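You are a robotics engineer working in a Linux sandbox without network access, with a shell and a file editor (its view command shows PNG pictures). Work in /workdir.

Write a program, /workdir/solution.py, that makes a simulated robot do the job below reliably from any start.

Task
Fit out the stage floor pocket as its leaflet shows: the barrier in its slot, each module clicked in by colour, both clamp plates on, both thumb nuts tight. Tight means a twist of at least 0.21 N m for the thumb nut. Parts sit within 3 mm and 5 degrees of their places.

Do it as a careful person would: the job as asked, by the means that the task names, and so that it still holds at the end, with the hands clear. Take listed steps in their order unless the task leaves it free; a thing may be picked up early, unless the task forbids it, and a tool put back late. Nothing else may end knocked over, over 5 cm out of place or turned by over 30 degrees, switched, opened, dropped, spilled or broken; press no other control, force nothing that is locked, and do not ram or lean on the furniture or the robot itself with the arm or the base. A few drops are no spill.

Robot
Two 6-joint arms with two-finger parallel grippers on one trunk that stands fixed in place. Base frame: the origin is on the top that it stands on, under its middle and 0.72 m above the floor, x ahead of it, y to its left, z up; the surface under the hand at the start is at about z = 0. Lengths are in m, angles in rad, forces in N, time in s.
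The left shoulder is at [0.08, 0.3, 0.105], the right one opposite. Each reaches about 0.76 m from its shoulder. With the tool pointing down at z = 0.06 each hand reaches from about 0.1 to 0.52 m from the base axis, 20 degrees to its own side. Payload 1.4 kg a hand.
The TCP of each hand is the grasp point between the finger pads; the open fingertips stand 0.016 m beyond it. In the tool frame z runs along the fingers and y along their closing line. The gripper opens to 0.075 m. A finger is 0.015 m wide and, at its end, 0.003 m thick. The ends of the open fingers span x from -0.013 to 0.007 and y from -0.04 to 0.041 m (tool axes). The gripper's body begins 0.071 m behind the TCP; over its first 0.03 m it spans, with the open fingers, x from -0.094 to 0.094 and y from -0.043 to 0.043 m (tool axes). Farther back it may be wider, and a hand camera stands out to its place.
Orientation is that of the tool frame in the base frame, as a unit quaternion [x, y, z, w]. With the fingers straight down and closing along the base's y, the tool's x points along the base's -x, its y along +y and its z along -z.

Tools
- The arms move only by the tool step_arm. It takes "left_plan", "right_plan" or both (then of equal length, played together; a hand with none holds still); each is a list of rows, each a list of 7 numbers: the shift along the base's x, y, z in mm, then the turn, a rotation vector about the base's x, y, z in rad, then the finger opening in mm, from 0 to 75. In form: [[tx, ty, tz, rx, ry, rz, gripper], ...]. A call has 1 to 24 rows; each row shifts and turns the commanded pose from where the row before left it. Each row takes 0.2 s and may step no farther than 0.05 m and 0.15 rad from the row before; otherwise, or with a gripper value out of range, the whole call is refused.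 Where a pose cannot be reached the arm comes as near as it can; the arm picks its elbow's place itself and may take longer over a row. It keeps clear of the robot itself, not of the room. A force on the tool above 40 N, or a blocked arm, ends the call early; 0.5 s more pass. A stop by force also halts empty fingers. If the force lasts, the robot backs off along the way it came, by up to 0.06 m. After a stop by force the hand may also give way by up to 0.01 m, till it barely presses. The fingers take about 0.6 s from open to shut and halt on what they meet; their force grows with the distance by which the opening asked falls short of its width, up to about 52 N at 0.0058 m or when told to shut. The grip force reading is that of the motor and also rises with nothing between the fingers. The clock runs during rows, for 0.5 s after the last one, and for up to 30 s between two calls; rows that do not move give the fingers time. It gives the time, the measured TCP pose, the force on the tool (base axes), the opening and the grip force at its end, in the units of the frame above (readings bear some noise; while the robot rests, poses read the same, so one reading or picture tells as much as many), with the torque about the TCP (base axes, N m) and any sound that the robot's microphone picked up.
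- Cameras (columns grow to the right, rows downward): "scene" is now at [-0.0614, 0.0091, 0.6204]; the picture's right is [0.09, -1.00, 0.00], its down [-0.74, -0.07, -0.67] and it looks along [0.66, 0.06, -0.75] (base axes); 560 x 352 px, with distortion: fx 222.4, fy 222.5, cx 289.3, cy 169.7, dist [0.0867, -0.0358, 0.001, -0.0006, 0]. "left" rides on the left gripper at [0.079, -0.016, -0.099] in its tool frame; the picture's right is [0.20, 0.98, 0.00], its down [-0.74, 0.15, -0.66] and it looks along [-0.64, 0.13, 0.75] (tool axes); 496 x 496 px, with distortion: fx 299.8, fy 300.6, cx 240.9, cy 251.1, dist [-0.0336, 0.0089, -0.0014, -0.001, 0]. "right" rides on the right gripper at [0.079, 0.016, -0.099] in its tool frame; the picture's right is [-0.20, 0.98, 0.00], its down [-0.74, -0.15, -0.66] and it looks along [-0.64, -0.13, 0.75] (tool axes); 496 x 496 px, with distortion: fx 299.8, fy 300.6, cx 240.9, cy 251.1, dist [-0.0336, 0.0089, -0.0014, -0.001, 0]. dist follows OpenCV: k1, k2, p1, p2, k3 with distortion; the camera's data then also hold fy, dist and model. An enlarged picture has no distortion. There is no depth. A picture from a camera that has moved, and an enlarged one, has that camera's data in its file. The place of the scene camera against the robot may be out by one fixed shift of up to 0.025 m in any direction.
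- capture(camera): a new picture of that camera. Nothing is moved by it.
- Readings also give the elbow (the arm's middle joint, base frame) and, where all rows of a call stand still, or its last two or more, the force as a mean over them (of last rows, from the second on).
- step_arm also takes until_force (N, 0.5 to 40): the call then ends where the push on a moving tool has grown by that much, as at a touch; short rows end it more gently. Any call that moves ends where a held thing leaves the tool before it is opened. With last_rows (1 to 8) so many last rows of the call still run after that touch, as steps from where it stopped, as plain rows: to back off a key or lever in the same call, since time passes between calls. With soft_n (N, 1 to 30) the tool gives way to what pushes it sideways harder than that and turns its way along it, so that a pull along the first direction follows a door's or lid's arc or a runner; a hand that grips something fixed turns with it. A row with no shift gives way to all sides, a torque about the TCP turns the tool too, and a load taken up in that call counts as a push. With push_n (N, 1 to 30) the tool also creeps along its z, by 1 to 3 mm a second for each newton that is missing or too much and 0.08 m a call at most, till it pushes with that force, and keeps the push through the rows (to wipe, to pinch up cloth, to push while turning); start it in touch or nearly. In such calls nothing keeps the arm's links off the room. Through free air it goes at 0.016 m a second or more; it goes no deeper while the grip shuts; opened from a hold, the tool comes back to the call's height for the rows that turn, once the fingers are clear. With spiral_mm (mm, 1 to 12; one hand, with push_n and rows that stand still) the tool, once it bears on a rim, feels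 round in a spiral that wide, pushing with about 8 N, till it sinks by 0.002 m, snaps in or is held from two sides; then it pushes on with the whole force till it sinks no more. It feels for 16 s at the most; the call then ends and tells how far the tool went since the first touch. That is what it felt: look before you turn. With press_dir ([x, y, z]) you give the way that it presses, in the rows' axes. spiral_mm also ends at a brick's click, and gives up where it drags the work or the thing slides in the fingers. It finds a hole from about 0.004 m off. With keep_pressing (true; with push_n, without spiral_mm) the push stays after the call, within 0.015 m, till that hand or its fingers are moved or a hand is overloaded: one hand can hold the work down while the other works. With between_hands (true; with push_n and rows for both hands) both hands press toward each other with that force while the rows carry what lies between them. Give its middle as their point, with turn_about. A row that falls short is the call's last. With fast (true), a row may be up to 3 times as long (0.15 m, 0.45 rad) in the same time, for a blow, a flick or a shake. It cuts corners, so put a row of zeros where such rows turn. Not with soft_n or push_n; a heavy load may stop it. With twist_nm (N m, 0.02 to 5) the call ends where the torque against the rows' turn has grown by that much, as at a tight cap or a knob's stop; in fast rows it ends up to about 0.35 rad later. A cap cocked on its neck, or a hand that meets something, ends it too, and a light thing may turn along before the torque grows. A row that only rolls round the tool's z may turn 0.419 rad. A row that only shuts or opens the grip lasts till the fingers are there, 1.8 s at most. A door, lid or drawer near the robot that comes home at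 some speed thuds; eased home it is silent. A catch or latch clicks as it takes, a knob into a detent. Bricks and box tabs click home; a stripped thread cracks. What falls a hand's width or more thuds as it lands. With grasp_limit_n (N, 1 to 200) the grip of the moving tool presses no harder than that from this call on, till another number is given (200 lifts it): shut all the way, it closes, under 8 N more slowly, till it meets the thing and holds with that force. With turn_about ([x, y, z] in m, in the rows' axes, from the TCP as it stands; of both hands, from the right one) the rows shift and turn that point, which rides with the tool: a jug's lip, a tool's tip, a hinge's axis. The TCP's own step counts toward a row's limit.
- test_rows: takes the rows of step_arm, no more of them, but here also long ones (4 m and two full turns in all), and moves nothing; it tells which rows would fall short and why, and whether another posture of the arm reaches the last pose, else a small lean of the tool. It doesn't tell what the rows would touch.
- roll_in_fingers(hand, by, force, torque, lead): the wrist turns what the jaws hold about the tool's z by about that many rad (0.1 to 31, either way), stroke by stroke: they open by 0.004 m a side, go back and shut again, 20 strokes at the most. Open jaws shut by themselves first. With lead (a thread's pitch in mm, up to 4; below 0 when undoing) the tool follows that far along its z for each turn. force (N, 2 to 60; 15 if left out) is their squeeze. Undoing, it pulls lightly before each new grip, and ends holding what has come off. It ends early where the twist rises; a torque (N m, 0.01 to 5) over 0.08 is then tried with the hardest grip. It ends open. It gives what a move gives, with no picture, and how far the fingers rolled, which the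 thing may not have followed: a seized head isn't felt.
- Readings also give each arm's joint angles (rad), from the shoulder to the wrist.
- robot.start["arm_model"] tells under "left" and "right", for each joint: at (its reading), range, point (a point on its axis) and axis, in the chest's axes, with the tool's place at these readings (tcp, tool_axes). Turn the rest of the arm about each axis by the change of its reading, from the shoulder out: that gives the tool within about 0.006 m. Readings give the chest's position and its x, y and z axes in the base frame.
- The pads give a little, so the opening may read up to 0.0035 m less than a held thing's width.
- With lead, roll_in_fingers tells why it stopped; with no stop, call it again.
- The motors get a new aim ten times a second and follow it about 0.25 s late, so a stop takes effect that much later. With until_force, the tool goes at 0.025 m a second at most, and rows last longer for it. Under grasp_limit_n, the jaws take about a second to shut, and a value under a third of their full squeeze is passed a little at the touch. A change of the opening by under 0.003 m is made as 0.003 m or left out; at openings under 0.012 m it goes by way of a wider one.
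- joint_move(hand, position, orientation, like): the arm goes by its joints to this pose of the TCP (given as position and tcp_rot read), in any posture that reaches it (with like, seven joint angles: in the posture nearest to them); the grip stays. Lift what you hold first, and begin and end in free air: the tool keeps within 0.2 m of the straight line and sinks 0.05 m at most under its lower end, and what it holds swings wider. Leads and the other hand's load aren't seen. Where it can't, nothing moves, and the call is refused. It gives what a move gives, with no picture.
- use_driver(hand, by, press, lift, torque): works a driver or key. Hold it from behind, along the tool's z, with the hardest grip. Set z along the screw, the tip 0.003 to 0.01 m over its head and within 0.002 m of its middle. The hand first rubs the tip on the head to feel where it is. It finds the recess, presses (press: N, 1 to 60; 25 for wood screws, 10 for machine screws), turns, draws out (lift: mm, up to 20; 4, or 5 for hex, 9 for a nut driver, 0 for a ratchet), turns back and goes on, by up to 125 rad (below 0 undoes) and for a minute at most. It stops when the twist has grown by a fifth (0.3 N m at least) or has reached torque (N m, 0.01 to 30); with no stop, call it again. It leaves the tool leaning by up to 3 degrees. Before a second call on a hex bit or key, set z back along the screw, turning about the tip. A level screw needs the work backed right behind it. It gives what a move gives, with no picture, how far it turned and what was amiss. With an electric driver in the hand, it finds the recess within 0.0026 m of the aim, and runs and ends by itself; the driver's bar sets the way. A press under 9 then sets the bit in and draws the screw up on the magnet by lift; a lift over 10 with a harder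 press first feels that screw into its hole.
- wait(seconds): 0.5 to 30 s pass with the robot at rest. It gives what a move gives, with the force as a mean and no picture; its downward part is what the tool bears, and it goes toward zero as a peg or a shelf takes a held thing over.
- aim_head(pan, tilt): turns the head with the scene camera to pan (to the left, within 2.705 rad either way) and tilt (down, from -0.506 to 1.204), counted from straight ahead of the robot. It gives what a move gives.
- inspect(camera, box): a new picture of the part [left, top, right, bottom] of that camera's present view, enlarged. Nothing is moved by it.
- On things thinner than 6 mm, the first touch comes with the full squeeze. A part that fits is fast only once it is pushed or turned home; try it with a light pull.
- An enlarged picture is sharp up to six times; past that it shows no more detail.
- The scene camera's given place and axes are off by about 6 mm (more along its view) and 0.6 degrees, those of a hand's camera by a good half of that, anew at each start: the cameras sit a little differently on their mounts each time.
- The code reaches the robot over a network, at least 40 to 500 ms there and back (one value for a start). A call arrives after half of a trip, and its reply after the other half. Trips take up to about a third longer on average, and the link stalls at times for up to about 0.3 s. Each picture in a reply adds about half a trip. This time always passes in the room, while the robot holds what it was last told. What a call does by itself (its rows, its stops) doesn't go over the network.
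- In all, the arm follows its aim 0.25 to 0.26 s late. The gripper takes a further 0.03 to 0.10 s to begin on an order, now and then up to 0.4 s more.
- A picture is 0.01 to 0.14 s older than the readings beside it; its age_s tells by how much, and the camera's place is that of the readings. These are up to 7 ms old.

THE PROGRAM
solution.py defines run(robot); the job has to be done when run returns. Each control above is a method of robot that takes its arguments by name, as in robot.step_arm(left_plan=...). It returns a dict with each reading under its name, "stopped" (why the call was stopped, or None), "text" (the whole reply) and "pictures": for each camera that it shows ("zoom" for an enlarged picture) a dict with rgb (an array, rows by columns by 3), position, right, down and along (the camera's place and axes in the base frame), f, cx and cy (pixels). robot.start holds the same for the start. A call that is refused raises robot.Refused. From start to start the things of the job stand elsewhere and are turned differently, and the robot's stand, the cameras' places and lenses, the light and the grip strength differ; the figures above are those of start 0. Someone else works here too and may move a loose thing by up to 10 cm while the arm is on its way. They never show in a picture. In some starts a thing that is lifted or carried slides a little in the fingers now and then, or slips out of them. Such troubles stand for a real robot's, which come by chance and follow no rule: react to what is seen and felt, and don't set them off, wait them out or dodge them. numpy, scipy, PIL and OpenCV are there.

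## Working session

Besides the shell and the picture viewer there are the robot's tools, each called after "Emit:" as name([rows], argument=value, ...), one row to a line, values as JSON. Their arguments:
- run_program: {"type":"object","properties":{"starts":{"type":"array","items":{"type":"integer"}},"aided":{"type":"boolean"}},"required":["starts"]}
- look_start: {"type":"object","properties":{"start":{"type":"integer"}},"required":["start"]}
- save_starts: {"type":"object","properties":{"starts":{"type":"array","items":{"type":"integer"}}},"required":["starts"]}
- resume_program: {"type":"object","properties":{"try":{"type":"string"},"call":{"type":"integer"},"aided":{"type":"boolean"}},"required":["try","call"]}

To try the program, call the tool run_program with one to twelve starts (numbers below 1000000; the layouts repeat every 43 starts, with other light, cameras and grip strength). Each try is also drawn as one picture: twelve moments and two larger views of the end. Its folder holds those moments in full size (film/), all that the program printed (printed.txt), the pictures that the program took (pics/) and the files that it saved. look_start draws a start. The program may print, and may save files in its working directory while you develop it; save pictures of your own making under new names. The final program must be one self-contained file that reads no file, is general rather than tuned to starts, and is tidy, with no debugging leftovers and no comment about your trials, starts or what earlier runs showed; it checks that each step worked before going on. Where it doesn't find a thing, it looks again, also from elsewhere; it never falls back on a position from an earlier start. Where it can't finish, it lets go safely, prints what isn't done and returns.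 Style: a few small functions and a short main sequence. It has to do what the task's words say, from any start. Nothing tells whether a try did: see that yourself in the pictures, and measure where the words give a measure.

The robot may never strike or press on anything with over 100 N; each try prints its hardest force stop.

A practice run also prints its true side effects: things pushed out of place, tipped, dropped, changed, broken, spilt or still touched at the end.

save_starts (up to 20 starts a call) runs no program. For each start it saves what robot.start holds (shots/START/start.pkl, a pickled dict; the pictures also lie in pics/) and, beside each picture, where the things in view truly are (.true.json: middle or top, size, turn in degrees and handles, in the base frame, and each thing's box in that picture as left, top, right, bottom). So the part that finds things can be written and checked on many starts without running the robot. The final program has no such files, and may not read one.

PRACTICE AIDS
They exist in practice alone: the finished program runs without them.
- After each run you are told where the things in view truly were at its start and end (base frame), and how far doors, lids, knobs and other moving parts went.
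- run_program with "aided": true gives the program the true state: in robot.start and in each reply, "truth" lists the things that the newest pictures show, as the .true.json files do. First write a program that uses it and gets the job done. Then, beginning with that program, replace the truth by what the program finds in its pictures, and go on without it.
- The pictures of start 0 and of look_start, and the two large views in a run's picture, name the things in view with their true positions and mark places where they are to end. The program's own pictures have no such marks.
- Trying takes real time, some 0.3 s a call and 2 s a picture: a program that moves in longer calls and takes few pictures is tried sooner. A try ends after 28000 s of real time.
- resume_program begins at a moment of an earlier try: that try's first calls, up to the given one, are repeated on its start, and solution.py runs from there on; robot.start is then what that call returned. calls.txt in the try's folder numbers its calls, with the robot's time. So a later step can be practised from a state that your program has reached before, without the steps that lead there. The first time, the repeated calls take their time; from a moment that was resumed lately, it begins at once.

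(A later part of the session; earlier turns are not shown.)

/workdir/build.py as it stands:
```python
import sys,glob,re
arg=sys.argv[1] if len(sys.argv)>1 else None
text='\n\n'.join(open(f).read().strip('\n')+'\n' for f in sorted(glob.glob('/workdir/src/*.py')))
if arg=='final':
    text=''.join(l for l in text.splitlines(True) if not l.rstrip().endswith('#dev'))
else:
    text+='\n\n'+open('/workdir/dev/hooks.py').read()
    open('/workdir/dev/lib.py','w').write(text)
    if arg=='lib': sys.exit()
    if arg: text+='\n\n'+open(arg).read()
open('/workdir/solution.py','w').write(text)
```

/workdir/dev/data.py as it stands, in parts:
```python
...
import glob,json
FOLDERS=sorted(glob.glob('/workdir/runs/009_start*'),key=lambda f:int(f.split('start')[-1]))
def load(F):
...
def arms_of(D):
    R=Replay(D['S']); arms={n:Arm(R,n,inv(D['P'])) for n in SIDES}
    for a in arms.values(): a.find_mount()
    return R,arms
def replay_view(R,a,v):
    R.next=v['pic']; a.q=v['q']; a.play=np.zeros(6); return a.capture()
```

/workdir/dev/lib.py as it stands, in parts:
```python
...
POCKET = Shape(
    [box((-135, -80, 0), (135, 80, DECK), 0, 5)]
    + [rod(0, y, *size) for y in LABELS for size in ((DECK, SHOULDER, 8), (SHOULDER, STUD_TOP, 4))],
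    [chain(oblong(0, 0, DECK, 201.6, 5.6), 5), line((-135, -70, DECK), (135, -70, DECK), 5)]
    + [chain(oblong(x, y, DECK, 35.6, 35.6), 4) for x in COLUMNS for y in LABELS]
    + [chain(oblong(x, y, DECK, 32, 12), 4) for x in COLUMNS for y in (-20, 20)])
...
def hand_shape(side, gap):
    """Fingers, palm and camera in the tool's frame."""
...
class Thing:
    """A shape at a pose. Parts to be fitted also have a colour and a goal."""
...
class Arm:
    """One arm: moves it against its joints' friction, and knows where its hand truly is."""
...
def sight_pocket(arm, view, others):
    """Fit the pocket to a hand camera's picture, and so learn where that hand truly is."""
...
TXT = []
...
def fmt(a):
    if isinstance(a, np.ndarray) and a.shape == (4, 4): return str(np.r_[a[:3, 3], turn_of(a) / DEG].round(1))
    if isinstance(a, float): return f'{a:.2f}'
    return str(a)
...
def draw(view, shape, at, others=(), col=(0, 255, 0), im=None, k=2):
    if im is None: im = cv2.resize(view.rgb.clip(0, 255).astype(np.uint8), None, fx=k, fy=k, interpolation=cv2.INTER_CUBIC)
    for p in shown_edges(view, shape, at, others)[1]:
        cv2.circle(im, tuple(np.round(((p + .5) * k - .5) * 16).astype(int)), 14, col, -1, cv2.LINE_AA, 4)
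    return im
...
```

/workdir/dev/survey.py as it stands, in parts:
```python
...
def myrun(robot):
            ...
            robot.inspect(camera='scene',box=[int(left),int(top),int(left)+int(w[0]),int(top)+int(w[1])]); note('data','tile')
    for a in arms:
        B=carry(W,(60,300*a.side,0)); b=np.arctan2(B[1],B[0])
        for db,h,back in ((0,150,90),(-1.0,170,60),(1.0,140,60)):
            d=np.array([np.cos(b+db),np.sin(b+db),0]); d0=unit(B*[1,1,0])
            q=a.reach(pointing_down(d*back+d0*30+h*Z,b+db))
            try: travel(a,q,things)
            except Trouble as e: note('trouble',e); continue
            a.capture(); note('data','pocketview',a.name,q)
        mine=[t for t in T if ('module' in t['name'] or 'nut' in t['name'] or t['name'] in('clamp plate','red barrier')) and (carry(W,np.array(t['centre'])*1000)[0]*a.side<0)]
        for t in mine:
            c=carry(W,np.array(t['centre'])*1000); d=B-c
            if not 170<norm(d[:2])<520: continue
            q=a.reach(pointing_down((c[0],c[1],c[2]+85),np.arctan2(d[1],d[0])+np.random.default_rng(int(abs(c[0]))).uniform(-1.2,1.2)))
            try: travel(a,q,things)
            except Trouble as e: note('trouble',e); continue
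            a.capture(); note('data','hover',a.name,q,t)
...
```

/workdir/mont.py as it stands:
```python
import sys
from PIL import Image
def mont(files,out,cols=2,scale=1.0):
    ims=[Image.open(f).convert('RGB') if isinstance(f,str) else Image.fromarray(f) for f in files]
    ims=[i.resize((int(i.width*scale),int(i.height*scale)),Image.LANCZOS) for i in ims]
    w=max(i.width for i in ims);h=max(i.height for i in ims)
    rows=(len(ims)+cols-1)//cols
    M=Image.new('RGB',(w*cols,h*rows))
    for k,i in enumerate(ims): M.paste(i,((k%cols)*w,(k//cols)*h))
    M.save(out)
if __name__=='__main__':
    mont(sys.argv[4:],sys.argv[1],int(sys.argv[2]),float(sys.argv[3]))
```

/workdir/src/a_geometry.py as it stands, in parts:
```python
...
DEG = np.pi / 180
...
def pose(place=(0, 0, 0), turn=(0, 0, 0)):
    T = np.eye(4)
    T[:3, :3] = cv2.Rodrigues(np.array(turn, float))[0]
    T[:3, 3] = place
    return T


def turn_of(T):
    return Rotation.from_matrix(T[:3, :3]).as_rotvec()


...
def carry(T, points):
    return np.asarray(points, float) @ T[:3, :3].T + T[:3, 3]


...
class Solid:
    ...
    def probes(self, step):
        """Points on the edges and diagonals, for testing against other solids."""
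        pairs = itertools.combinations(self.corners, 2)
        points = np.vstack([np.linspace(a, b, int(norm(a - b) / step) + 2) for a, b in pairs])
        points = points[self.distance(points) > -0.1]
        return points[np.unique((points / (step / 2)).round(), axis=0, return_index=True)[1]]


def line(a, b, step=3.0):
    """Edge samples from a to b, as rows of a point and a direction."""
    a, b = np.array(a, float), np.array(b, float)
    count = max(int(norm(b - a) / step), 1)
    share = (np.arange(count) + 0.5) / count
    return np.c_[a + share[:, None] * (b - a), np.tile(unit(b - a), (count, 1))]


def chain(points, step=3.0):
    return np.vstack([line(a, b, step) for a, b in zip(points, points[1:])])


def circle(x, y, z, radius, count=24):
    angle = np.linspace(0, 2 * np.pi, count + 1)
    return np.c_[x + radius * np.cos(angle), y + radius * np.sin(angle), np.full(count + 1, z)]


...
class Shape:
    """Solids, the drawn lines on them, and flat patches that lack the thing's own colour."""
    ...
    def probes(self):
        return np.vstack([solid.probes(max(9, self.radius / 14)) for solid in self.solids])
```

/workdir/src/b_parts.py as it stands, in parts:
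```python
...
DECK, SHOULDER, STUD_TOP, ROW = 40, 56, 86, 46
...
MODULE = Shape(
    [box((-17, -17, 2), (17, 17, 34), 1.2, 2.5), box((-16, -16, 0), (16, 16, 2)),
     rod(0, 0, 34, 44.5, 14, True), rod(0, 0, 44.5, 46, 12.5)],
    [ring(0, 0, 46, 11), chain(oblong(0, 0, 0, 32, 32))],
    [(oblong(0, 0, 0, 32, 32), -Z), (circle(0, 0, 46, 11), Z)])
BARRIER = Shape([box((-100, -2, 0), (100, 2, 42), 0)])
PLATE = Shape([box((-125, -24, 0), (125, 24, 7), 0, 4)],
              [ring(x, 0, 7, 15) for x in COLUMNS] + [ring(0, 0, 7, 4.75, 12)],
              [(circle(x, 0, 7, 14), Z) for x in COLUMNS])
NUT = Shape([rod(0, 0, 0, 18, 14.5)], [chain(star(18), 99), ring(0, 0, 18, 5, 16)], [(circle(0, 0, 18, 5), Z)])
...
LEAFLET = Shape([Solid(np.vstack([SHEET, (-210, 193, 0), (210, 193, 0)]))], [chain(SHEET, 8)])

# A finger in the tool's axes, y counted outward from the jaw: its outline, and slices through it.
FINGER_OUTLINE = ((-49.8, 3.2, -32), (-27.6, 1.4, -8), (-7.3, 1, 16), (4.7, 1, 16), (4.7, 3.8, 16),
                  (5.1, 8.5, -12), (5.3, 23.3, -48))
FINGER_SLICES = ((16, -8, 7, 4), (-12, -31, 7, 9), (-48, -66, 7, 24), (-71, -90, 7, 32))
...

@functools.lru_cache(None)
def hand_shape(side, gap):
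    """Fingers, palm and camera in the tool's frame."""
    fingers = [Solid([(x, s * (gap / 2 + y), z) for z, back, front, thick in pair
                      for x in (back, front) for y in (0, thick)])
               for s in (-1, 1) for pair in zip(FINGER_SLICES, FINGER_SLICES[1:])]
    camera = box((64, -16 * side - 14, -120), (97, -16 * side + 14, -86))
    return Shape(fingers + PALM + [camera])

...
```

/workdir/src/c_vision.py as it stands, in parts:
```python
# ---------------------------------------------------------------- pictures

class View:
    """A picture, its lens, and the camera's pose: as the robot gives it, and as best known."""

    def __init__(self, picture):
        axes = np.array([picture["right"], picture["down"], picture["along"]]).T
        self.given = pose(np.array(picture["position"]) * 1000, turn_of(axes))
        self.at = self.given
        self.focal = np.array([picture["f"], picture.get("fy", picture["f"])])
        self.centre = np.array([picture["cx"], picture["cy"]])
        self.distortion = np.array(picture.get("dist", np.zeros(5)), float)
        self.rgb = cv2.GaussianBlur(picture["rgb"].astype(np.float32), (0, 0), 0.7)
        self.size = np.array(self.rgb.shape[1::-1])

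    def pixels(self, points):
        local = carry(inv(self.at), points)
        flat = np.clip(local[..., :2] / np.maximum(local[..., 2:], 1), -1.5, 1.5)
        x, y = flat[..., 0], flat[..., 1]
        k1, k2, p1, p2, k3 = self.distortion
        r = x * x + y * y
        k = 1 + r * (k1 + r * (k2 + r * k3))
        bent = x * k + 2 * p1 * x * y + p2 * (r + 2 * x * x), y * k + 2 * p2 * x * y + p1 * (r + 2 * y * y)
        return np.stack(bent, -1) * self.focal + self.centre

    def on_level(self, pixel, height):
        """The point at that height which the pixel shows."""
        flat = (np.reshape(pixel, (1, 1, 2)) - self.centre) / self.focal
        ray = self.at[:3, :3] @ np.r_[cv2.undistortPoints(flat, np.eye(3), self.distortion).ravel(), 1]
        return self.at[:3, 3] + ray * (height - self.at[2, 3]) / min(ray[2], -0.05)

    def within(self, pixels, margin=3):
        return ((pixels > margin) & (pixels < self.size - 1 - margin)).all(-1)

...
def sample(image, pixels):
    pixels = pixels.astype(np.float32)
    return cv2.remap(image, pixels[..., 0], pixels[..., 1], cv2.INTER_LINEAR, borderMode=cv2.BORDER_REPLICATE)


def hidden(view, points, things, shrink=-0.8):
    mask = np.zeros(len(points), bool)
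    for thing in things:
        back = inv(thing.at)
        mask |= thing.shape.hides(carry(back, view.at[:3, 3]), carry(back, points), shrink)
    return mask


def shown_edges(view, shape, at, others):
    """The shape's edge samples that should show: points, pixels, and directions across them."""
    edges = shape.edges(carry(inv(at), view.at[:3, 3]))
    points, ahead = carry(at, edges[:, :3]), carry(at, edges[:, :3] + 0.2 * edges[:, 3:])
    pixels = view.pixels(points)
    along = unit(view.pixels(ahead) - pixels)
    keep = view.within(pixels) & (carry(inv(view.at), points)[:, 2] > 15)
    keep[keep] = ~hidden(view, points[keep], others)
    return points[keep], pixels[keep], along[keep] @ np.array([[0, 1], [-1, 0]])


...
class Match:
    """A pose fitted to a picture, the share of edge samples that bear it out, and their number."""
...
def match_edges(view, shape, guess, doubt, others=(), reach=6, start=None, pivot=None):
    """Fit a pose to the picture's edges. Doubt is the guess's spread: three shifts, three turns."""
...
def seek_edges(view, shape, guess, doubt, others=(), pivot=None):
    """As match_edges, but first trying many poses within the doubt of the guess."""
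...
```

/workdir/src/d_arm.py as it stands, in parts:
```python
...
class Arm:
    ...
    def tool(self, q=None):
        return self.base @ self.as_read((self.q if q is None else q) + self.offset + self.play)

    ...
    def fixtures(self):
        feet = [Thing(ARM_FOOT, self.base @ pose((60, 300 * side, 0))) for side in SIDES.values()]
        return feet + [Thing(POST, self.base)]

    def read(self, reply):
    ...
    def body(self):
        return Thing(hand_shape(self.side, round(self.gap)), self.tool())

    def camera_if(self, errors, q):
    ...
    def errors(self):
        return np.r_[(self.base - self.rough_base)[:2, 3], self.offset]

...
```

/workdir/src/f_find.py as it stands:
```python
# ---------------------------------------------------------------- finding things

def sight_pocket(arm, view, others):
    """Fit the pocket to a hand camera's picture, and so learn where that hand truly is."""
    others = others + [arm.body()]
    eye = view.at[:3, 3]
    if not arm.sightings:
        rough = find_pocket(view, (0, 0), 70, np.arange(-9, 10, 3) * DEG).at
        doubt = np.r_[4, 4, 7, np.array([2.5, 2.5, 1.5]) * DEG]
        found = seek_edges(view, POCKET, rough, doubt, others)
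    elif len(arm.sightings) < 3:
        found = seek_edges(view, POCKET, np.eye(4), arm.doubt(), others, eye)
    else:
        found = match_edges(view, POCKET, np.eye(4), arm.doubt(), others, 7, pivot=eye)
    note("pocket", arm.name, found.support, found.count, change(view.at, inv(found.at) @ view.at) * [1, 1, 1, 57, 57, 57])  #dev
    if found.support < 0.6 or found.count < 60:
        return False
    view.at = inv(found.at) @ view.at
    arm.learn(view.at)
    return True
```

```bash
cd /workdir && python3 - <<'E'
p='/workdir/src/d_arm.py'; s=open(p).read()
s=s.replace('''        return Thing(hand_shape(self.side, round(self.gap)), self.tool())
''','''        """The hand as it stands in its own camera's way."""
        return Thing(Shape(hand_shape(self.side, round(self.gap)).solids[:-1]), self.tool())
''')
open(p,'w').write(s)
E
cat > dev/t11.py <<'E'
import sys;sys.path[:0]=['/workdir/dev','/workdir']
from data import *
from mont import mont
ims=[]
for F in FOLDERS:
    D=load(F); R,arms=arms_of(D); TXT.clear(); out=[]
    for v in D['views']:
        if v['kind']!='pocketview': continue
        a=arms[v['arm']]; view=replay_view(R,a,v); t=time.time(); ok=sight_pocket(a,view,[])
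        out.append(' '.join(TXT[-1].split()[5:7])+' (%.1f)'%np.abs(a.play/DEG).max())
        if D['s']==12: ims.append(draw(view,POCKET,np.eye(4),[a.body()]))
    print(D['s'],' | '.join(out),[a.errors()*np.r_[1,1,[57]*6]//.1/10 for a in arms.values()])
mont(ims,'/workdir/pics/m.png',3,.55)
E
python3 build.py lib; python3 dev/t11.py | sed 's/  */ /g;s/array//g;s/, /,/g'
```

```text
0 0.93590105 598 (0.1) | 0.95428574 700 (0.1) | 0.9197074 705 (0.4) | 0.855358 716 (0.6) | 0.96346706 716 (0.2) | 0.9577853 723 (0.2) [([-10.5,0.3,0.5,-0.6,1.3,-4.2,2.2,-0.9]),([-16.7,5.5,-1.3,1. ,0.1,0.9,1.3,4.6])]
2 0.9314473 556 (0.1) | 0.9589404 755 (0.2) | 0.92560756 676 (0.3) | 0.9069404 686 (0.0) | 0.9416416 719 (0.2) | 0.98200345 690 (0.6) [([ -6.8,-12. ,0.8,-0.9,2.1,-3. ,2.1,1.1]),([ -7. ,-11.3,0.2,1. ,0.5,-1. ,0.8,0.3])]
3 0.8918341 562 (0.0) | 0.9539919 739 (0.1) | 0.9024096 686 (0.5) | 0.9049513 585 (0.2) | 0.94946253 709 (0.3) | 0.9575185 722 (0.3) [([-1.7,6. ,-0.1,0.3,1. ,1.3,1.4,-0.1]),([ 3.3,-11.2,0.5,0.5,0.6,-3.3,-0.7,2.8])]
5 0.9203463 569 (0.0) | 0.97078353 753 (0.1) | 0.93562686 660 (0.4) | 0.86441934 559 (0.0) | 0.90117687 746 (0.2) | 0.92259586 714 (0.3) [([ 3.3,-8.4,0. ,0.4,0.8,-1.4,2.2,1.8]),([5. ,5.4,0.5,0.5,0.9,0.8,0.9,1.8])]
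7 0.9405283 553 (0.3) | 0.9713506 733 (0.1) | 0.920373 656 (0.4) | 0.9004533 775 (0.0) | 0.9249815 716 (0.1) | 0.9657321 642 (1.4) [([ -2.5,-13.6,0.2,-1.5,2.4,-4.1,2.3,-0.7]),([-7.3,-6. ,0. ,0.4,1.4,-1.1,0.5,1.2])]
9 0.94793034 741 (0.1) | 0.98233694 736 (0.8) | 0.9475194 746 (0.3) | 0.8943924 603 (0.3) | 0.95800525 762 (0.1) | 0.9077152 706 (0.3) [([-8. ,-2.5,-0.8,0.9,0.1,-1.3,-0.6,0.1]),([-7.3,-6.4,0. ,-0.7,1.7,-4.8,-1.5,1.5])]
11 0.897534 558 (0.0) | 0.9419703 741 (0.3) | 0.8870728 673 (0.3) | 0.96349204 630 (0.2) | 0.9549296 710 (0.3) | 0.98531574 681 (0.4) [([-3.7,2.2,-0.4,0.6,0.5,0.3,1.3,-0.4]),([ 2.7,-10.4,0. ,0.2,0.9,-4.3,-2.4,2.5])]
12 0.9729534 696 (0.0) | 0.9852941 612 (0.2) | 0.9665916 630 (0.4) | 0.8955668 568 (0.0) | 0.93539757 740 (0.4) | 0.9643216 714 (0.2) [([ 9.1,-15.3,-0.3,0.3,0.1,-6. ,-3. ,0. ]),([14.1,-0.2,0.6,0.4,0.7,-1.9,1. ,-0.7])]
14 0.92513657 574 (0.1) | 0.98680955 751 (0.2) | 0.94307864 701 (0.5) | 0.9497342 624 (0.0) | 0.96422774 723 (0.1) | 0.979235 700 (0.2) [([-10.2,-11.1,-0.9,0.1,1.3,-2.5,-1.2,1.6]),([-4.3,-1.7,1.1,0.5,0.6,-1.2,0.9,-1.2])]
15 0.92483425 537 (0.0) | 0.9765517 725 (0.2) | 0.9253851 665 (0.4) | 0.87159044 550 (0.0) | 0.91162366 743 (0.2) | 0.94091487 704 (0.6) [([-4.4,7.8,0.7,0.8,0.9,1. ,1.9,-1.9]),([-3.2,11.4,-0.3,1. ,0.7,2.5,0.2,-0.8])]
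```

View /workdir/pics/m.png

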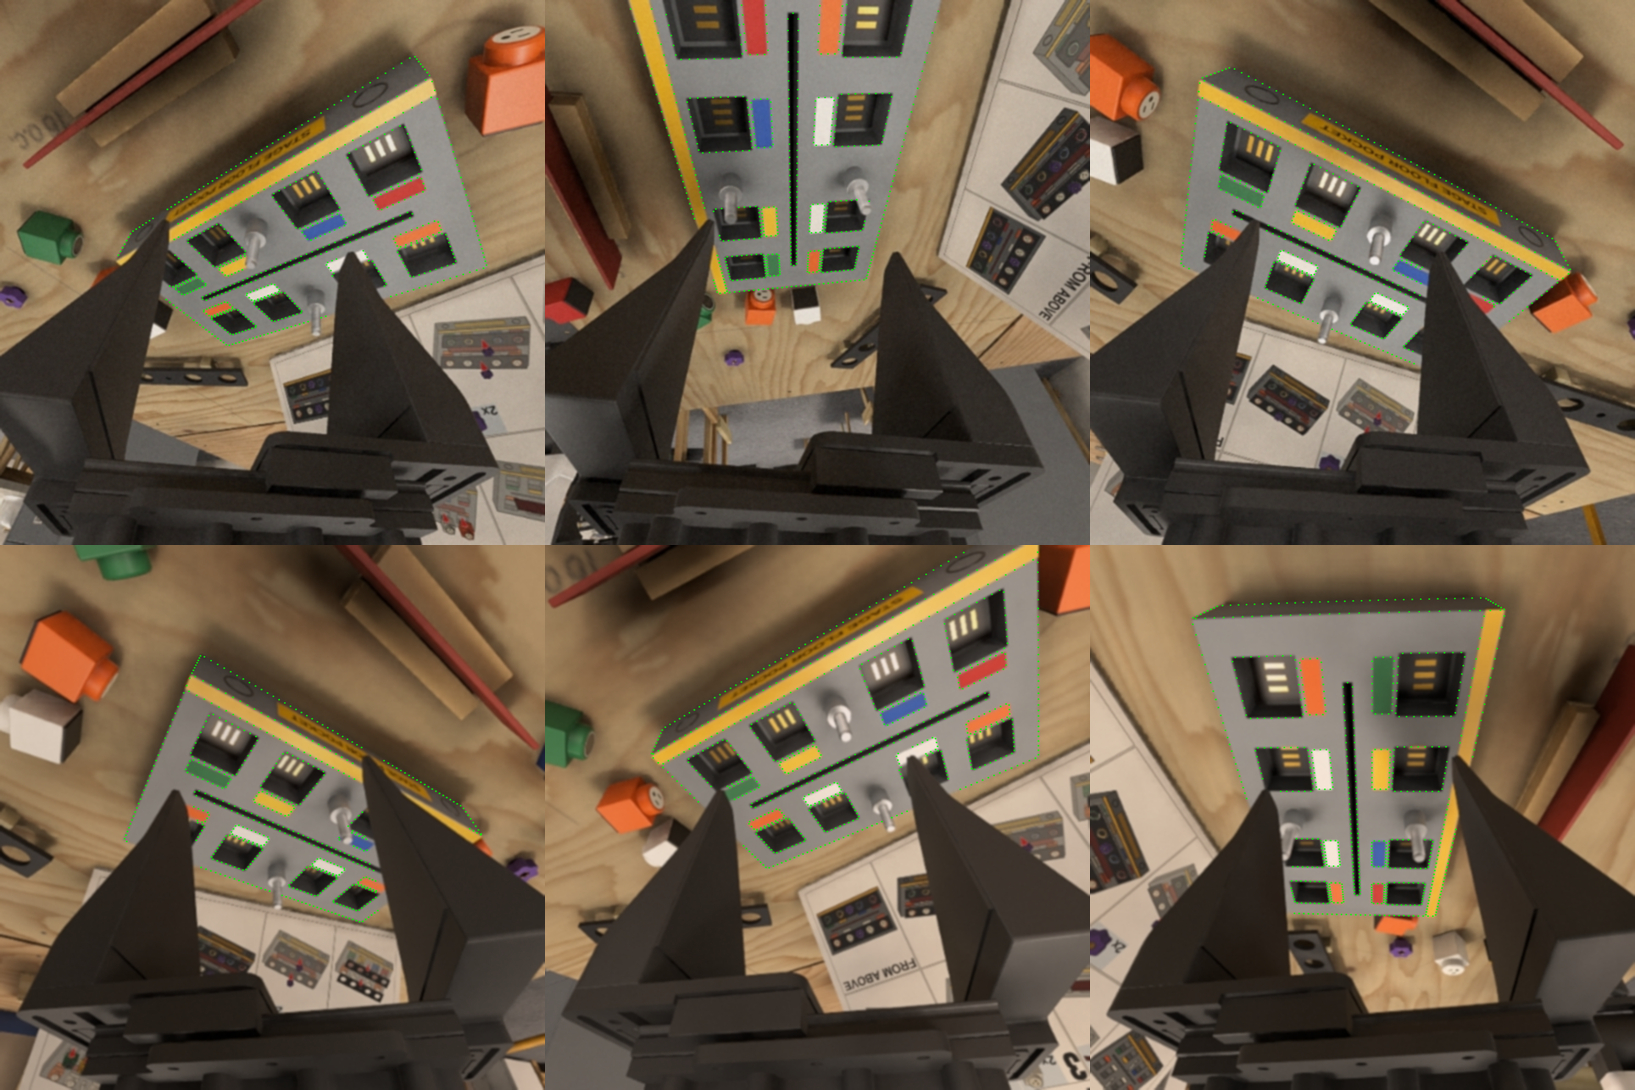

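```bash
cd /workdir
cat >> src/c_vision.py <<'E'


def stitch(tiles):
    """One picture from enlarged parts of the same view; black where none of them reaches."""
    focal = tiles[0]["f"]
    spans = [(np.array([(0, 0), tile["rgb"].shape[1::-1]]) - (tile["cx"], tile["cy"])) * focal / tile["f"]
             for tile in tiles]
    low, high = np.min(spans, (0, 1)), np.max(spans, (0, 1))
    width, height = (high - low).astype(int)
    canvas = np.zeros((height, width, 3), np.uint8)
    for tile, span in zip(tiles, spans):
        warp = np.c_[np.eye(2) * focal / tile["f"], span[0] - low]
        cv2.warpAffine(tile["rgb"], warp, (width, height), canvas, cv2.INTER_CUBIC, cv2.BORDER_TRANSPARENT)
    return dict(tiles[0], rgb=canvas, cx=-low[0], cy=-low[1])
E
cat >> dev/data.py <<'E'
def scene_of(D):
    v=View(stitch(D['tiles'])); v.at=inv(D['P'])@v.given
    m=seek_edges(v,POCKET,np.eye(4),[5,5,5,.008,.008,.008],pivot=v.at[:3,3]); v.at=inv(m.at)@v.at
    return v,m
def tpos(D,t): return carry(inv(D['Ptrue']),np.array(t['centre'])*1000)
def cls(t):
    n=t['name']
    return n.split()[0] if 'module' in n else {'thumb nut':'purple','clamp plate':'dark','red barrier':'barrier'}.get(n)
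E
cat > dev/t12.py <<'E'
import sys;sys.path[:0]=['/workdir/dev','/workdir']
from data import *
from mont import mont
from collections import defaultdict
C=defaultdict(list); ims=[]
DP=np.array([(x,y,40.) for x in (-125,-70,70,125) for y in (-60,-40,-10,10,40,70)])
def grey(view,occ):
    p=view.pixels(DP); ok=view.within(p)&~hidden(view,DP,occ); return np.median(sample(view.rgb,p[None,ok])[0],0)
def gather(D,view,g,occ,near):
    for t in D['truth']:
        c=cls(t); p=tpos(D,t)
        if not c or (near is not None and norm(p-near)>130): continue
        r={'purple':9,'dark':10,'barrier':1}.get(c,10); 
        pts=p+np.random.uniform(-r,r,(30,3))*[1,1,.5]
        if c=='dark': pts=carry(pose(p,(t['yaw']*DEG-turn_of(D['Ptrue'])[2])*Z),np.c_[np.random.choice([-70,-16,16,70],30),np.random.uniform(-15,15,30),np.full(30,3)])
        px=view.pixels(pts); ok=view.within(px)&~hidden(view,pts,occ)
        if ok.any(): C[c]+=list(sample(view.rgb,px[None,ok])[0]/g*g.mean())
    pts=np.c_[np.random.uniform(-400,400,400),np.random.uniform(-330,100,400),np.zeros(400)]
    far=np.array([min(norm(tpos(D,t)-p)-500*max(t['size'])-25 for t in D['truth'] if 'leaf' not in t['name'])>0 for p in pts])
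    px=view.pixels(pts); ok=view.within(px)&~hidden(view,pts,occ)&far&(carry(inv(view.at),pts)[:,2]>50)
    if ok.any(): C['wood']+=list(sample(view.rgb,px[None,ok])[0]/g*g.mean())[:40]
for F in FOLDERS:
    D=load(F); R,arms=arms_of(D); v,m=scene_of(D); g=grey(v,[]); out=[g.round()]
    gather(D,v,g,[],None)
    if D['s'] in (9,11): ims.append(draw(v,POCKET,np.eye(4),k=1))
    G={}
    for h in D['views']:
        a=arms[h['arm']]; view=replay_view(R,a,h)
        if h['kind']=='pocketview':
            sight_pocket(a,view,[]); G.setdefault(a.name,[]).append(grey(view,[a.body()]))
        else: gather(D,view,np.mean(G[a.name],0),[a.body()],tpos(D,h['t']))
    print(D['s'],round(m.support,2),v.size,g.round(),[np.mean(x,0).round() for x in G.values()])
pickle.dump(dict(C),open('dev/colours.pkl','wb'))
mont(ims,'/workdir/pics/m.png',1,.8)
im=np.full((900,1000,3),255,np.uint8)
P={'red':(255,0,0),'barrier':(120,0,60),'orange':(255,128,0),'yellow':(210,200,0),'green':(0,160,0),'blue':(0,0,255),'purple':(170,0,220),'white':(0,200,200),'dark':(0,0,0),'wood':(140,100,50)}
for c,L in C.items():
    L=np.log(np.array(L)+6)
    for a,b in zip(L[:,0]-L[:,1],L[:,2]-L[:,1]): cv2.circle(im,(int(400+a*330),int(350-b*330)),1,P[c],-1)
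for k in np.arange(-2,2.1,.5): cv2.line(im,(int(400+k*330),0),(int(400+k*330),900),(200,200,200)); cv2.line(im,(0,int(350-k*330)),(1000,int(350-k*330)),(200,200,200))
cv2.imwrite('/workdir/pics/c.png',im[:,:,::-1])
E
python3 build.py lib; python3 dev/t12.py | sed 's/  */ /g;s/array//g;s/, /,/g;s/,dtype=float32//g'
```

```text
0 0.97 [992 618] [188. 183. 174.] [([171.,173.,167.]),([180.,179.,167.])]
2 0.98 [1007 633] [180. 181. 177.] [([168.,177.,177.]),([162.,166.,162.])]
3 0.97 [1033 563] [171. 180. 184.] [([177.,183.,187.]),([202.,209.,215.])]
5 0.98 [1046 570] [170. 179. 181.] [([181.,170.,164.]),([158.,162.,161.])]
7 0.91 [959 694] [144. 157. 159.] [([156.,160.,161.]),([154.,160.,157.])]
9 0.93 [903 815] [185. 174. 160.] [([155.,141.,128.]),([158.,152.,142.])]
11 0.98 [1026 560] [159. 181. 185.] [([172.,181.,182.]),([181.,186.,184.])]
12 0.98 [1053 579] [185. 184. 180.] [([141.,138.,133.]),([150.,142.,133.])]
14 0.94 [1039 569] [134. 135. 130.] [([149.,152.,153.]),([161.,165.,162.])]
15 0.96 [1031 562] [136. 145. 143.] [([124.,129.,125.]),([136.,139.,134.])]
```

View /workdir/pics/c.png

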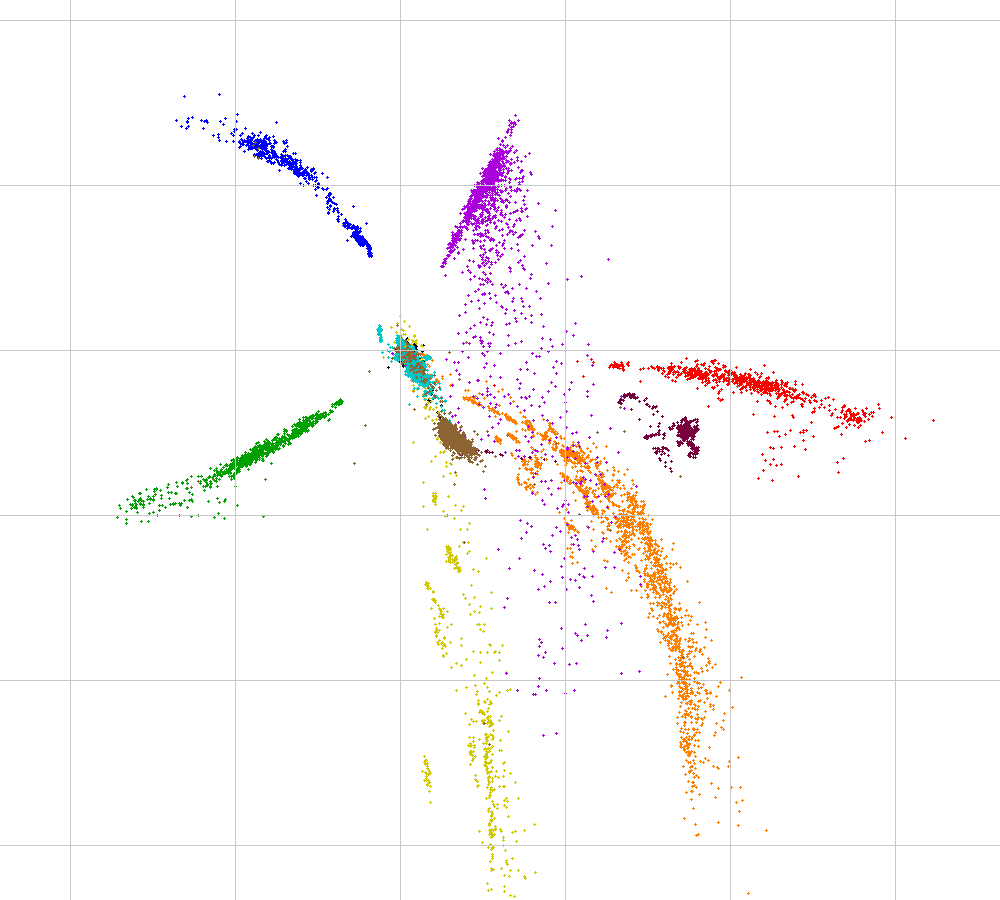

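View /workdir/pics/m.png

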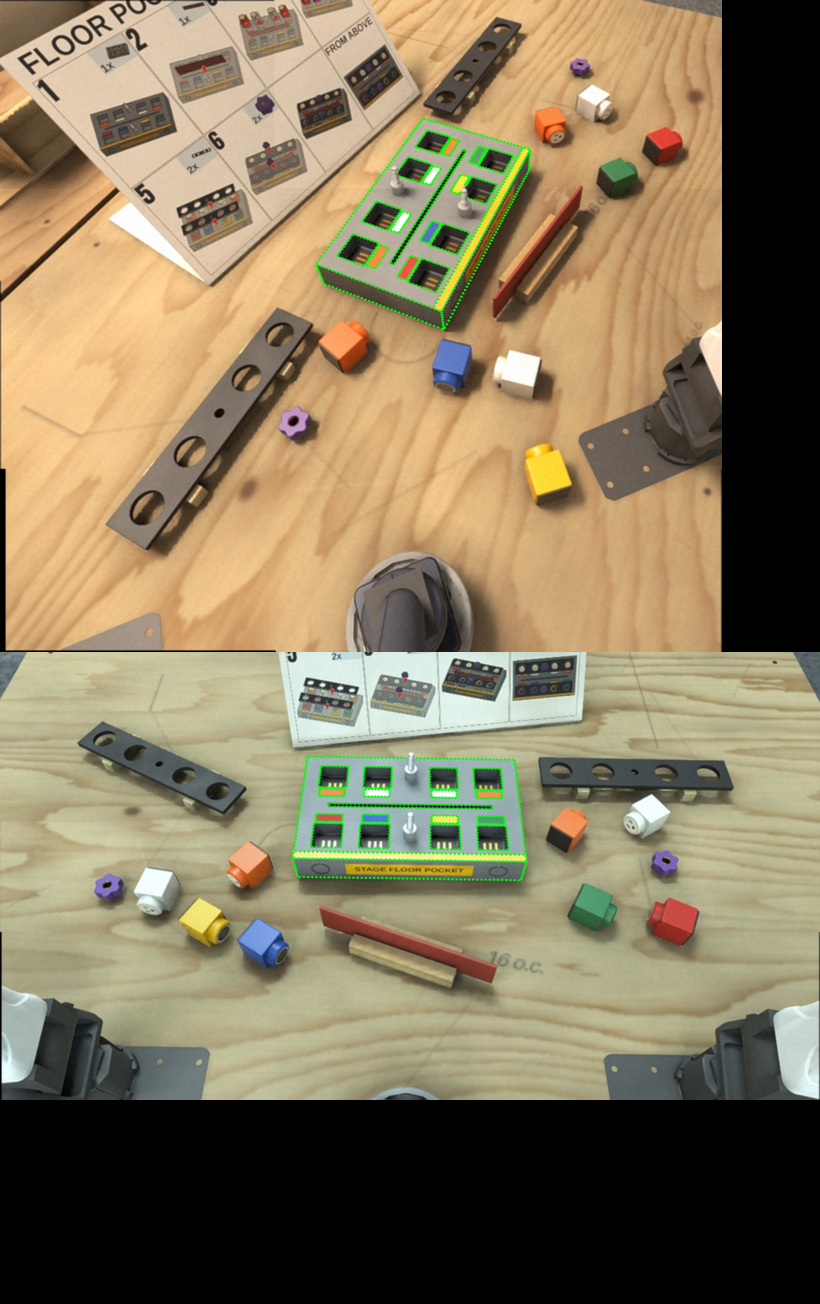

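```bash
cd /workdir && python3 - <<'E'
p='/workdir/src/c_vision.py'; s=open(p).read()
s=s.replace('''# ---------------------------------------------------------------- pictures
''','''# ---------------------------------------------------------------- pictures

# Where each paint lies, from glare to shade, in the plane of log(red / green) and log(blue / green).
PAINTS = {"red": ((0.62, -0.05), (0.85, -0.2), (1.5, -0.25)),
          "orange": ((0.32, -0.2), (0.6, -0.42), (0.8, -0.8), (0.9, -1.8)),
          "yellow": ((0.1, -0.55), (0.3, -1.2), (0.35, -2.5)),
          "green": ((-0.18, -0.15), (-1, -0.55)),
          "blue": ((-0.09, 0.3), (-0.3, 0.55), (-0.8, 0.75)),
          "purple": ((0.13, 0.25), (0.4, 0.8)),
          "grey": ((0, 0), (0.05, -0.07)),
          "wood": ((0.14, -0.22), (0.22, -0.32), (0.32, -0.5))}

''')
s=s.replace('''        self.size = np.array(self.rgb.shape[1::-1])
''','''        self.size = np.array(self.rgb.shape[1::-1])
        self.tint = np.ones(3)

    @functools.cached_property
    def paints(self):
        """Each pixel's paint, as an index into PAINTS."""
        logs = np.log(self.rgb / self.tint + 6)
        cells = np.clip((logs[..., ::2] - logs[..., 1:2]) * 50 + 128.5, 0, 255).astype(int)
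        return paint_chart()[cells[..., 0], cells[..., 1]]

    def mask(self, colour):
        """The pixels that may show that colour."""
        if colour in PAINTS:
            return self.paints == list(PAINTS).index(colour)
        light = self.rgb.mean(2)
        light = light / np.median(np.r_[light[self.mask("wood")], 130])
        return self.mask("grey") & (light > 0.6 if colour == "white" else light < 0.9)
''')
s=s.replace('''class View:''','''@functools.lru_cache(None)
def paint_chart():
    cells = (np.stack(np.mgrid[:256, :256], -1) - 128) / 50
    tracks = [chain(np.c_[track, np.zeros(len(track))], 0.03)[:, :2] for track in PAINTS.values()]
    return np.argmin([norm(cells[:, :, None] - track, axis=3).min(2) for track in tracks], axis=0)


class View:''')
s=s.replace('''def shown_edges(''','''def polygons(view, shape, at):
    """Pixel outlines of the shape's solids, and of those patches that face the camera."""
    back = inv(view.at) @ at
    solids = []
    for solid in shape.solids:
        corners = solid.corners if carry(back, solid.corners)[:, 2].min() > 30 else solid.probes(8)
        pixels = view.pixels(carry(at, corners[carry(back, corners)[:, 2] > 10]))
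        solids += [cv2.convexHull(pixels.astype(np.float32))[:, 0]] if len(pixels) else []
    eye = inv(back)[:3, 3]
    return solids, [view.pixels(carry(at, rim)) for rim, out in shape.patches if (eye - rim[0]) @ out > 0]


def fill(canvas, outlines, value=1, origin=0, zoom=1):
    for outline in outlines:
        cv2.fillConvexPoly(canvas, ((outline - origin) * zoom * 8).astype(np.int32), value, cv2.LINE_8, 3)
    return canvas


def covered(view, things):
    """The pixels that these things may cover."""
    canvas = (view.rgb.max(2) < 1).astype(np.uint8)
    for thing in things:
        fill(canvas, polygons(view, thing.shape, thing.at)[0])
    return cv2.dilate(canvas, np.ones((5, 5), np.uint8)) > 0


def match_outline(view, votes, shape, at, slide):
    """Slide the shape's silhouette over votes for (1) and against (-1) its colour, up to that far."""
    middle = carry(at, shape.middle)
    zoom = min(1, (20 + shape.radius / 4) / shape.radius / view.scale(middle))
    solids, patches = polygons(view, shape, at)
    if not solids:
        return Match(at)
    low, high = np.vstack(solids).min(0) - 5 / zoom, np.vstack(solids).max(0) + 5 / zoom
    width, height = np.clip((high - low) * zoom + 1, 1, 400).astype(int)
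    whole = fill(np.zeros((height, width), np.float32), solids, 1, low, zoom)
    painted = fill(whole.copy(), patches, 0, low, zoom)
    border = cv2.dilate(whole, np.ones((7, 7), np.uint8)) - whole
    play = int(slide * view.scale(middle) * zoom) + 1
    window = cv2.warpAffine(votes, np.c_[np.eye(2) * zoom, play - low * zoom], (width + 2 * play, height + 2 * play))
    kernel = (painted - border) / (painted.sum() + border.sum() + 1)
    _, score, _, place = cv2.minMaxLoc(cv2.matchTemplate(window, kernel, cv2.TM_CCORR))
    seen_at = view.on_level(view.pixels(middle) + (np.array(place) - play) / zoom, middle[2])
    return Match(pose(seen_at - middle) @ at, score)


def shown_edges(''')
open(p,'w').write(s)

p='/workdir/src/b_parts.py'; s=open(p).read()
s=s.replace('''

# A finger in''','''

# How each may lie: the turn that tips it over, its height above the ground, and the yaw that repeats it.
RESTS = {MODULE: (((0, 0, 0), 0, 90), (np.pi / 2 * X, 0, 360), (np.pi * X, 0, 90)),
         BARRIER: (((0, 0, 0), 6, 180), (np.pi / 2 * X, 0, 180)),
         PLATE: (((0, 0, 0), 16, 180), ((0, 0, 0), 0, 180)),
         NUT: (((0, 0, 0), 0, 60), (np.pi / 2 * X, 0, 180)),
         LEAFLET: (((0, 0, 0), 0, 360),)}

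# A finger in''')
open(p,'w').write(s)
E
cat >> src/f_find.py <<'E'


def deck_tint(view, others):
    """The colour cast of a picture, from the pocket's grey top."""
    points = np.array([(x, y, DECK) for x in (-125, -70, 70, 125) for y in (-60, -40, -10, 10, 40, 70)], float)
    pixels = view.pixels(points)
    pixels = pixels[view.within(pixels) & ~hidden(view, points, others)]
    grey = np.median(sample(view.rgb, pixels[None])[0], axis=0)
    return grey / grey.mean()


def resting_poses(shape, place):
    """The ways in which the shape may lie with its middle over that place."""
    for tip, height, repeat in RESTS[shape]:
        for yaw in np.arange(0, repeat, 15 if shape.radius < 50 else 6) * DEG:
            at = pose(turn=yaw * Z) @ pose(turn=tip) @ pose(-shape.middle)
            yield pose(place + Z * (height - carry(at, shape.corners)[:, 2].min())) @ at


def detect(view, shape, colour, blind, ground=0, near=None):
    """Things of that shape and colour that lie on the ground in this picture, the best first."""
    unknown = covered(view, blind)
    mask = cv2.morphologyEx((view.mask(colour) & ~unknown).astype(np.uint8), cv2.MORPH_OPEN, np.ones((2, 2)))
    votes = cv2.GaussianBlur(np.where(unknown, 0, 2.0 * mask - 1).astype(np.float32), (0, 0), 1)
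    _, _, stats, centres = cv2.connectedComponentsWithStats(mask)
    found = []
    for (*_, width, height, area), centre in zip(stats[1:], centres[1:]):
        place = view.on_level(centre, ground + 15) - 15 * Z
        scale = view.scale(place)
        slide = min(max(width, height) / scale / 2, 150)
        away = norm(place[:2] - (0, 0) if near is None else place[:2] - near[:2])
        if area < 5 * shape.radius * scale ** 2 or away > (650 if near is None else 130) + slide:
            continue
        tries = [match_outline(view, votes, shape, at, slide) for at in resting_poses(shape, place)]
        for rough in sorted(tries, key=lambda m: -m.support)[:5]:
            if rough.support > 0.25:
                found.append(refine(view, votes, shape, match_outline(view, votes, shape, rough.at, 15).at, blind))
    best = []
    for match in sorted(found, key=lambda m: -m.support):
        if all(norm(carry(match.at, shape.middle) - carry(m.at, shape.middle)) > shape.radius for m in best):
            best.append(match)
    return best


def refine(view, votes, shape, at, others):
    """Fit a lying thing by its edges; the support tells how well edges and colour bear it out."""
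    doubt = 4, 4, 1, 0.4 * DEG, 0.4 * DEG, min(4 / shape.radius, 10 * DEG)
    fit = match_edges(view, shape, at, doubt, others, int(np.clip(5 * view.scale(at[:3, 3]), 4, 9)))
    return Match(fit.at, (fit.support + match_outline(view, votes, shape, fit.at, 0).support) / 2, fit.count)
E
cat >> dev/data.py <<'E'
KINDS=[(MODULE,c) for c in ('red','blue','yellow','green','orange','white')]+[(NUT,'purple'),(PLATE,'dark'),(BARRIER,'red')]
def kind_of(t):
    c=cls(t)
    return None if not c else (BARRIER,'red') if c=='barrier' else (NUT,c) if c=='purple' else (PLATE,c) if c=='dark' else (MODULE,c)
def compare(D,t,shape,at):
    p=tpos(D,t); tilt=np.degrees(np.arccos(np.clip(at[2,2],-1,1)))
    per={MODULE:90,NUT:60}.get(shape,180)
    yaw=np.degrees(np.arctan2(at[1,0],at[0,0])+turn_of(D['Ptrue'])[2])
    return np.r_[carry(at,shape.middle)-p,(yaw-t['yaw']+per/2)%per-per/2,tilt-t['tilt']]
def leaflet_true(D):
    t=[t for t in D['truth'] if 'leaflet' in t['name']][0]
    return inv(D['Ptrue'])@pose((t['centre'][0]*1000,t['centre'][1]*1000,0),t['yaw']*DEG*Z)@pose((0,-96,0))
E
cat > dev/t13.py <<'E'
import sys;sys.path[:0]=['/workdir/dev','/workdir']
from data import *
from mont import mont
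E=[];ims=[];false=[]
for F in FOLDERS:
    D=load(F); R,arms=arms_of(D); v,m=scene_of(D); v.tint=deck_tint(v,[]); t0=time.time()
    blind=[Thing(POCKET,np.eye(4))]+arms['left'].fixtures()
    L=detect(v,LEAFLET,'white',blind,near=np.array([0,250,0]))
    print(D['s'],'leaflet',[(round(l.support,2),fmt(inv(leaflet_true(D))@l.at)) for l in L[:2]],round(time.time()-t0,1))
    blind.append(Thing(LEAFLET,leaflet_true(D))); im=None
    for shape,c in KINDS:
        found=detect(v,shape,c,blind); T=[t for t in D['truth'] if kind_of(t)==(shape,c)]
        for t in T:
            f=[m for m in found[:len(T)] if norm(compare(D,t,shape,m.at)[:2])<20]
            if not f: print('  MISSED',t['name'],[round(m.support,2) for m in found]); continue
            e=compare(D,t,shape,f[0].at); E.append(np.r_[e,f[0].support,KINDS.index((shape,c))]); im=draw(v,shape,f[0].at,im=im,k=1)
            if norm(e[:2])>4 or abs(e[3])>5 or abs(e[4])>5 or f[0].support<.6: print('  ',t['name'],e,round(f[0].support,2))
        false+=[(round(float(m.support),2),c,D['s']) for m in found[len(T):]]
    ims.append(im); print('   time',round(time.time()-t0,1))
E=np.array(E)
for k in range(len(KINDS)): e=E[E[:,-1]==k]; print(KINDS[k][1],e[:,:6].std(0),e[:,5].mean().round(2),e[:,5].min().round(2))
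print(sorted(false)[::-1][:10])
pickle.dump(ims,open('/tmp/ims.pkl','wb'))
E
python3 build.py lib; python3 dev/t13.py | sed 's/  */ /g;s/np.float[0-9]*//g'
```

```text
0 leaflet [] 0.8
 white power module [-0.23 3.53 -5.87 1.37 89.94] 0.68
 thumb nut [ 6.1 -4.38 5.59 19.74 89.97] 0.59
 clamp plate [ -6.64 9.39 -14.92 0.73 1.17] 0.86
 time 3.8
2 leaflet [] 0.2
 MISSED red audio module [(0.54)]
 blue audio module [ 5.51 2.34 6.35 0.13 -89.72] 0.66
 thumb nut [ 7.77 -5.22 5.42 -2.2 90.01] 0.66
 clamp plate [ -6.52 9.95 -14.49 1.65 1.27] 0.85
 time 2.9
3 leaflet [] 0.2
 white power module [-1.13 3.69 -5.92 -4.49 89.99] 0.7
 white power module [-2.45 2.91 0.17 11.86 0.02] 0.59
 clamp plate [ -5.34 9.3 -14.17 0.98 1.42] 0.85
 clamp plate [ 4.41 8.41 -14.03 -1.26 1.35] 0.87
 time 2.3
5 leaflet [] 0.2
 white power module [-3.98 1.61 -0. 0.2 0.13] 0.72
 clamp plate [ -5.35 9.37 -14.54 1.07 1.34] 0.84
 time 2.5
7 leaflet [((0.29), '[ 15.6 200.2 0.1 -0. 0. -87.8]')] 0.2
 yellow audio module [-8.5 15.12 6.23 21.8 89.76] 0.62
 white power module [ -0.84 1.38 0.1 -16. 0.02] 0.62
 thumb nut [ 4.12 -3.08 -0.14 1.43 0.04] 0.81
 time 3.0
9 leaflet [((0.52), '[10.3 2.4 -1. 0.3 0.1 3. ]')] 0.3
 orange power module [-10.44 -5.36 6.01 1.15 89.84] 0.71
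 orange power module [-4.67 -2.66 0.11 0.06 0.22] 0.81
 white power module [-5.71 -2.24 0.13 2.32 0.19] 0.78
 white power module [ 4.67 -3.75 0.18 1.69 0.15] 0.62
 thumb nut [-7.54 -4.99 5.75 6.28 90.01] 0.65
 clamp plate [-3.97 -2.38 -1.46 0.21 0.7 ] 0.82
 red barrier [-5.89 -0.58 0.15 0.11 0.75] 0.7
 time 2.4
11 leaflet [] 0.2
 white power module [-2.84 -3.43 -0.19 -0.85 0.19] 0.81
 thumb nut [-2.22 -3.36 -0.03 -0.83 0.04] 0.8
 clamp plate [ -6.12 9.97 -14.71 0.97 1.2 ] 0.91
 clamp plate [ 5.25 9.64 -14.24 -1.56 1.4 ] 0.87
 time 2.3
12 leaflet [] 0.2
 white power module [ 3.92 -4.97 0.07 -21.94 -0.03] 0.58
 white power module [ 5.68 -7.01 -0.34 0.36 179.94] 0.83
 thumb nut [-2.77 -3.35 -0.03 -0.45 0.04] 0.79
 clamp plate [ -5.76 9.23 -14.29 1.25 1.32] 0.85
 time 2.4
14 leaflet [] 0.2
 green audio module [-1.79 -3.58 0.03 0.2 0.17] 0.83
 white power module [-1.1 0.92 -5.9 19.56 90. ] 0.63
 thumb nut [ 2.55 -3.2 -0.07 -0.02 0.05] 0.83
 clamp plate [ 5.04 9.36 -14.34 -1.06 1.27] 0.83
 time 2.4
15 leaflet [] 0.2
 red audio module [-3.06 -8.66 5.61 -0.46 89.89] 0.81
 yellow audio module [ 3.9 -5.34 -0.75 -0.2 179.73] 0.87
 white power module [-0.64 2.09 -5.92 -0.82 89.99] 0.74
 clamp plate [ -5.84 11.53 -15.02 1.14 1.22] 0.87
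 time 2.4
red [ 1.14 2.16 1.87 0.51 28.27 0.03] 0.83 0.77
blue [ 1.97 1.37 1.92 0.61 26.94 0.06] 0.82 0.66
yellow [ 3.26 5.33 1.95 6.5 57.51 0.07] 0.83 0.62
green [0.88 0.51 0.12 0.4 0.18 0.03] 0.85 0.82
orange [ 2.72 0.85 1.35 0.8 19.58 0.05] 0.86 0.71
white [ 2.72 2.87 2.36 8.1 50.06 0.08] 0.73 0.58
purple [ 3.39 0.91 2.02 4.62 32.12 0.07] 0.79 0.59
dark [3.82 5.85 6.33 0.83 0.4 0.02] 0.85 0.82
red [1.81 0.41 0.64 0.26 0.1 0.02] 0.74 0.7
[(0.61, 'white', 2), (0.59, 'white', 0), (0.55, 'red', 12), (0.54, 'red', 12), (0.54, 'red', 5), (0.53, 'dark', 9), (0.52, 'white', 9), (0.52, 'red', 11), (0.52, 'red', 3), (0.51, 'white', 2)]
```

```bash
cd /workdir && python3 - <<'E'
import sys;sys.path[:0]=['/workdir/dev','/workdir']
from data import *
from mont import mont
ims=[]
for i,names in ((0,['white','purple']),(1,['red','blue']),(2,['white']),(4,['yellow']),(5,['orange']),(7,['white']),(9,['red','yellow'])):
    D=load(FOLDERS[i]); R,arms=arms_of(D); v,m=scene_of(D); v.tint=deck_tint(v,[])
    blind=[Thing(POCKET,np.eye(4))]+arms['left'].fixtures()+[Thing(LEAFLET,leaflet_true(D))]
    for c in names:
        shape=NUT if c=='purple' else MODULE
        found=detect(v,shape,c,blind)
        for t in D['truth']:
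            if kind_of(t)!=(shape,c): continue
            im=None
            for m in found[:2]: im=draw(v,shape,m.at,im=im,k=3)
            mk=cv2.resize(v.mask(c).astype(np.uint8)*255,None,fx=3,fy=3,interpolation=0)
            x,y=(v.pixels(tpos(D,t))*3).astype(int); s=np.s_[max(y-125,0):y+125,max(x-125,0):x+125]
            ims.append(np.vstack([im[s],cv2.cvtColor(mk[s],cv2.COLOR_GRAY2RGB)[::2,::2].repeat(2,1)[:,:im[s].shape[1]]]))
mont(ims,'/workdir/pics/m.png',5,1)
E
```

```text
(no output)
```

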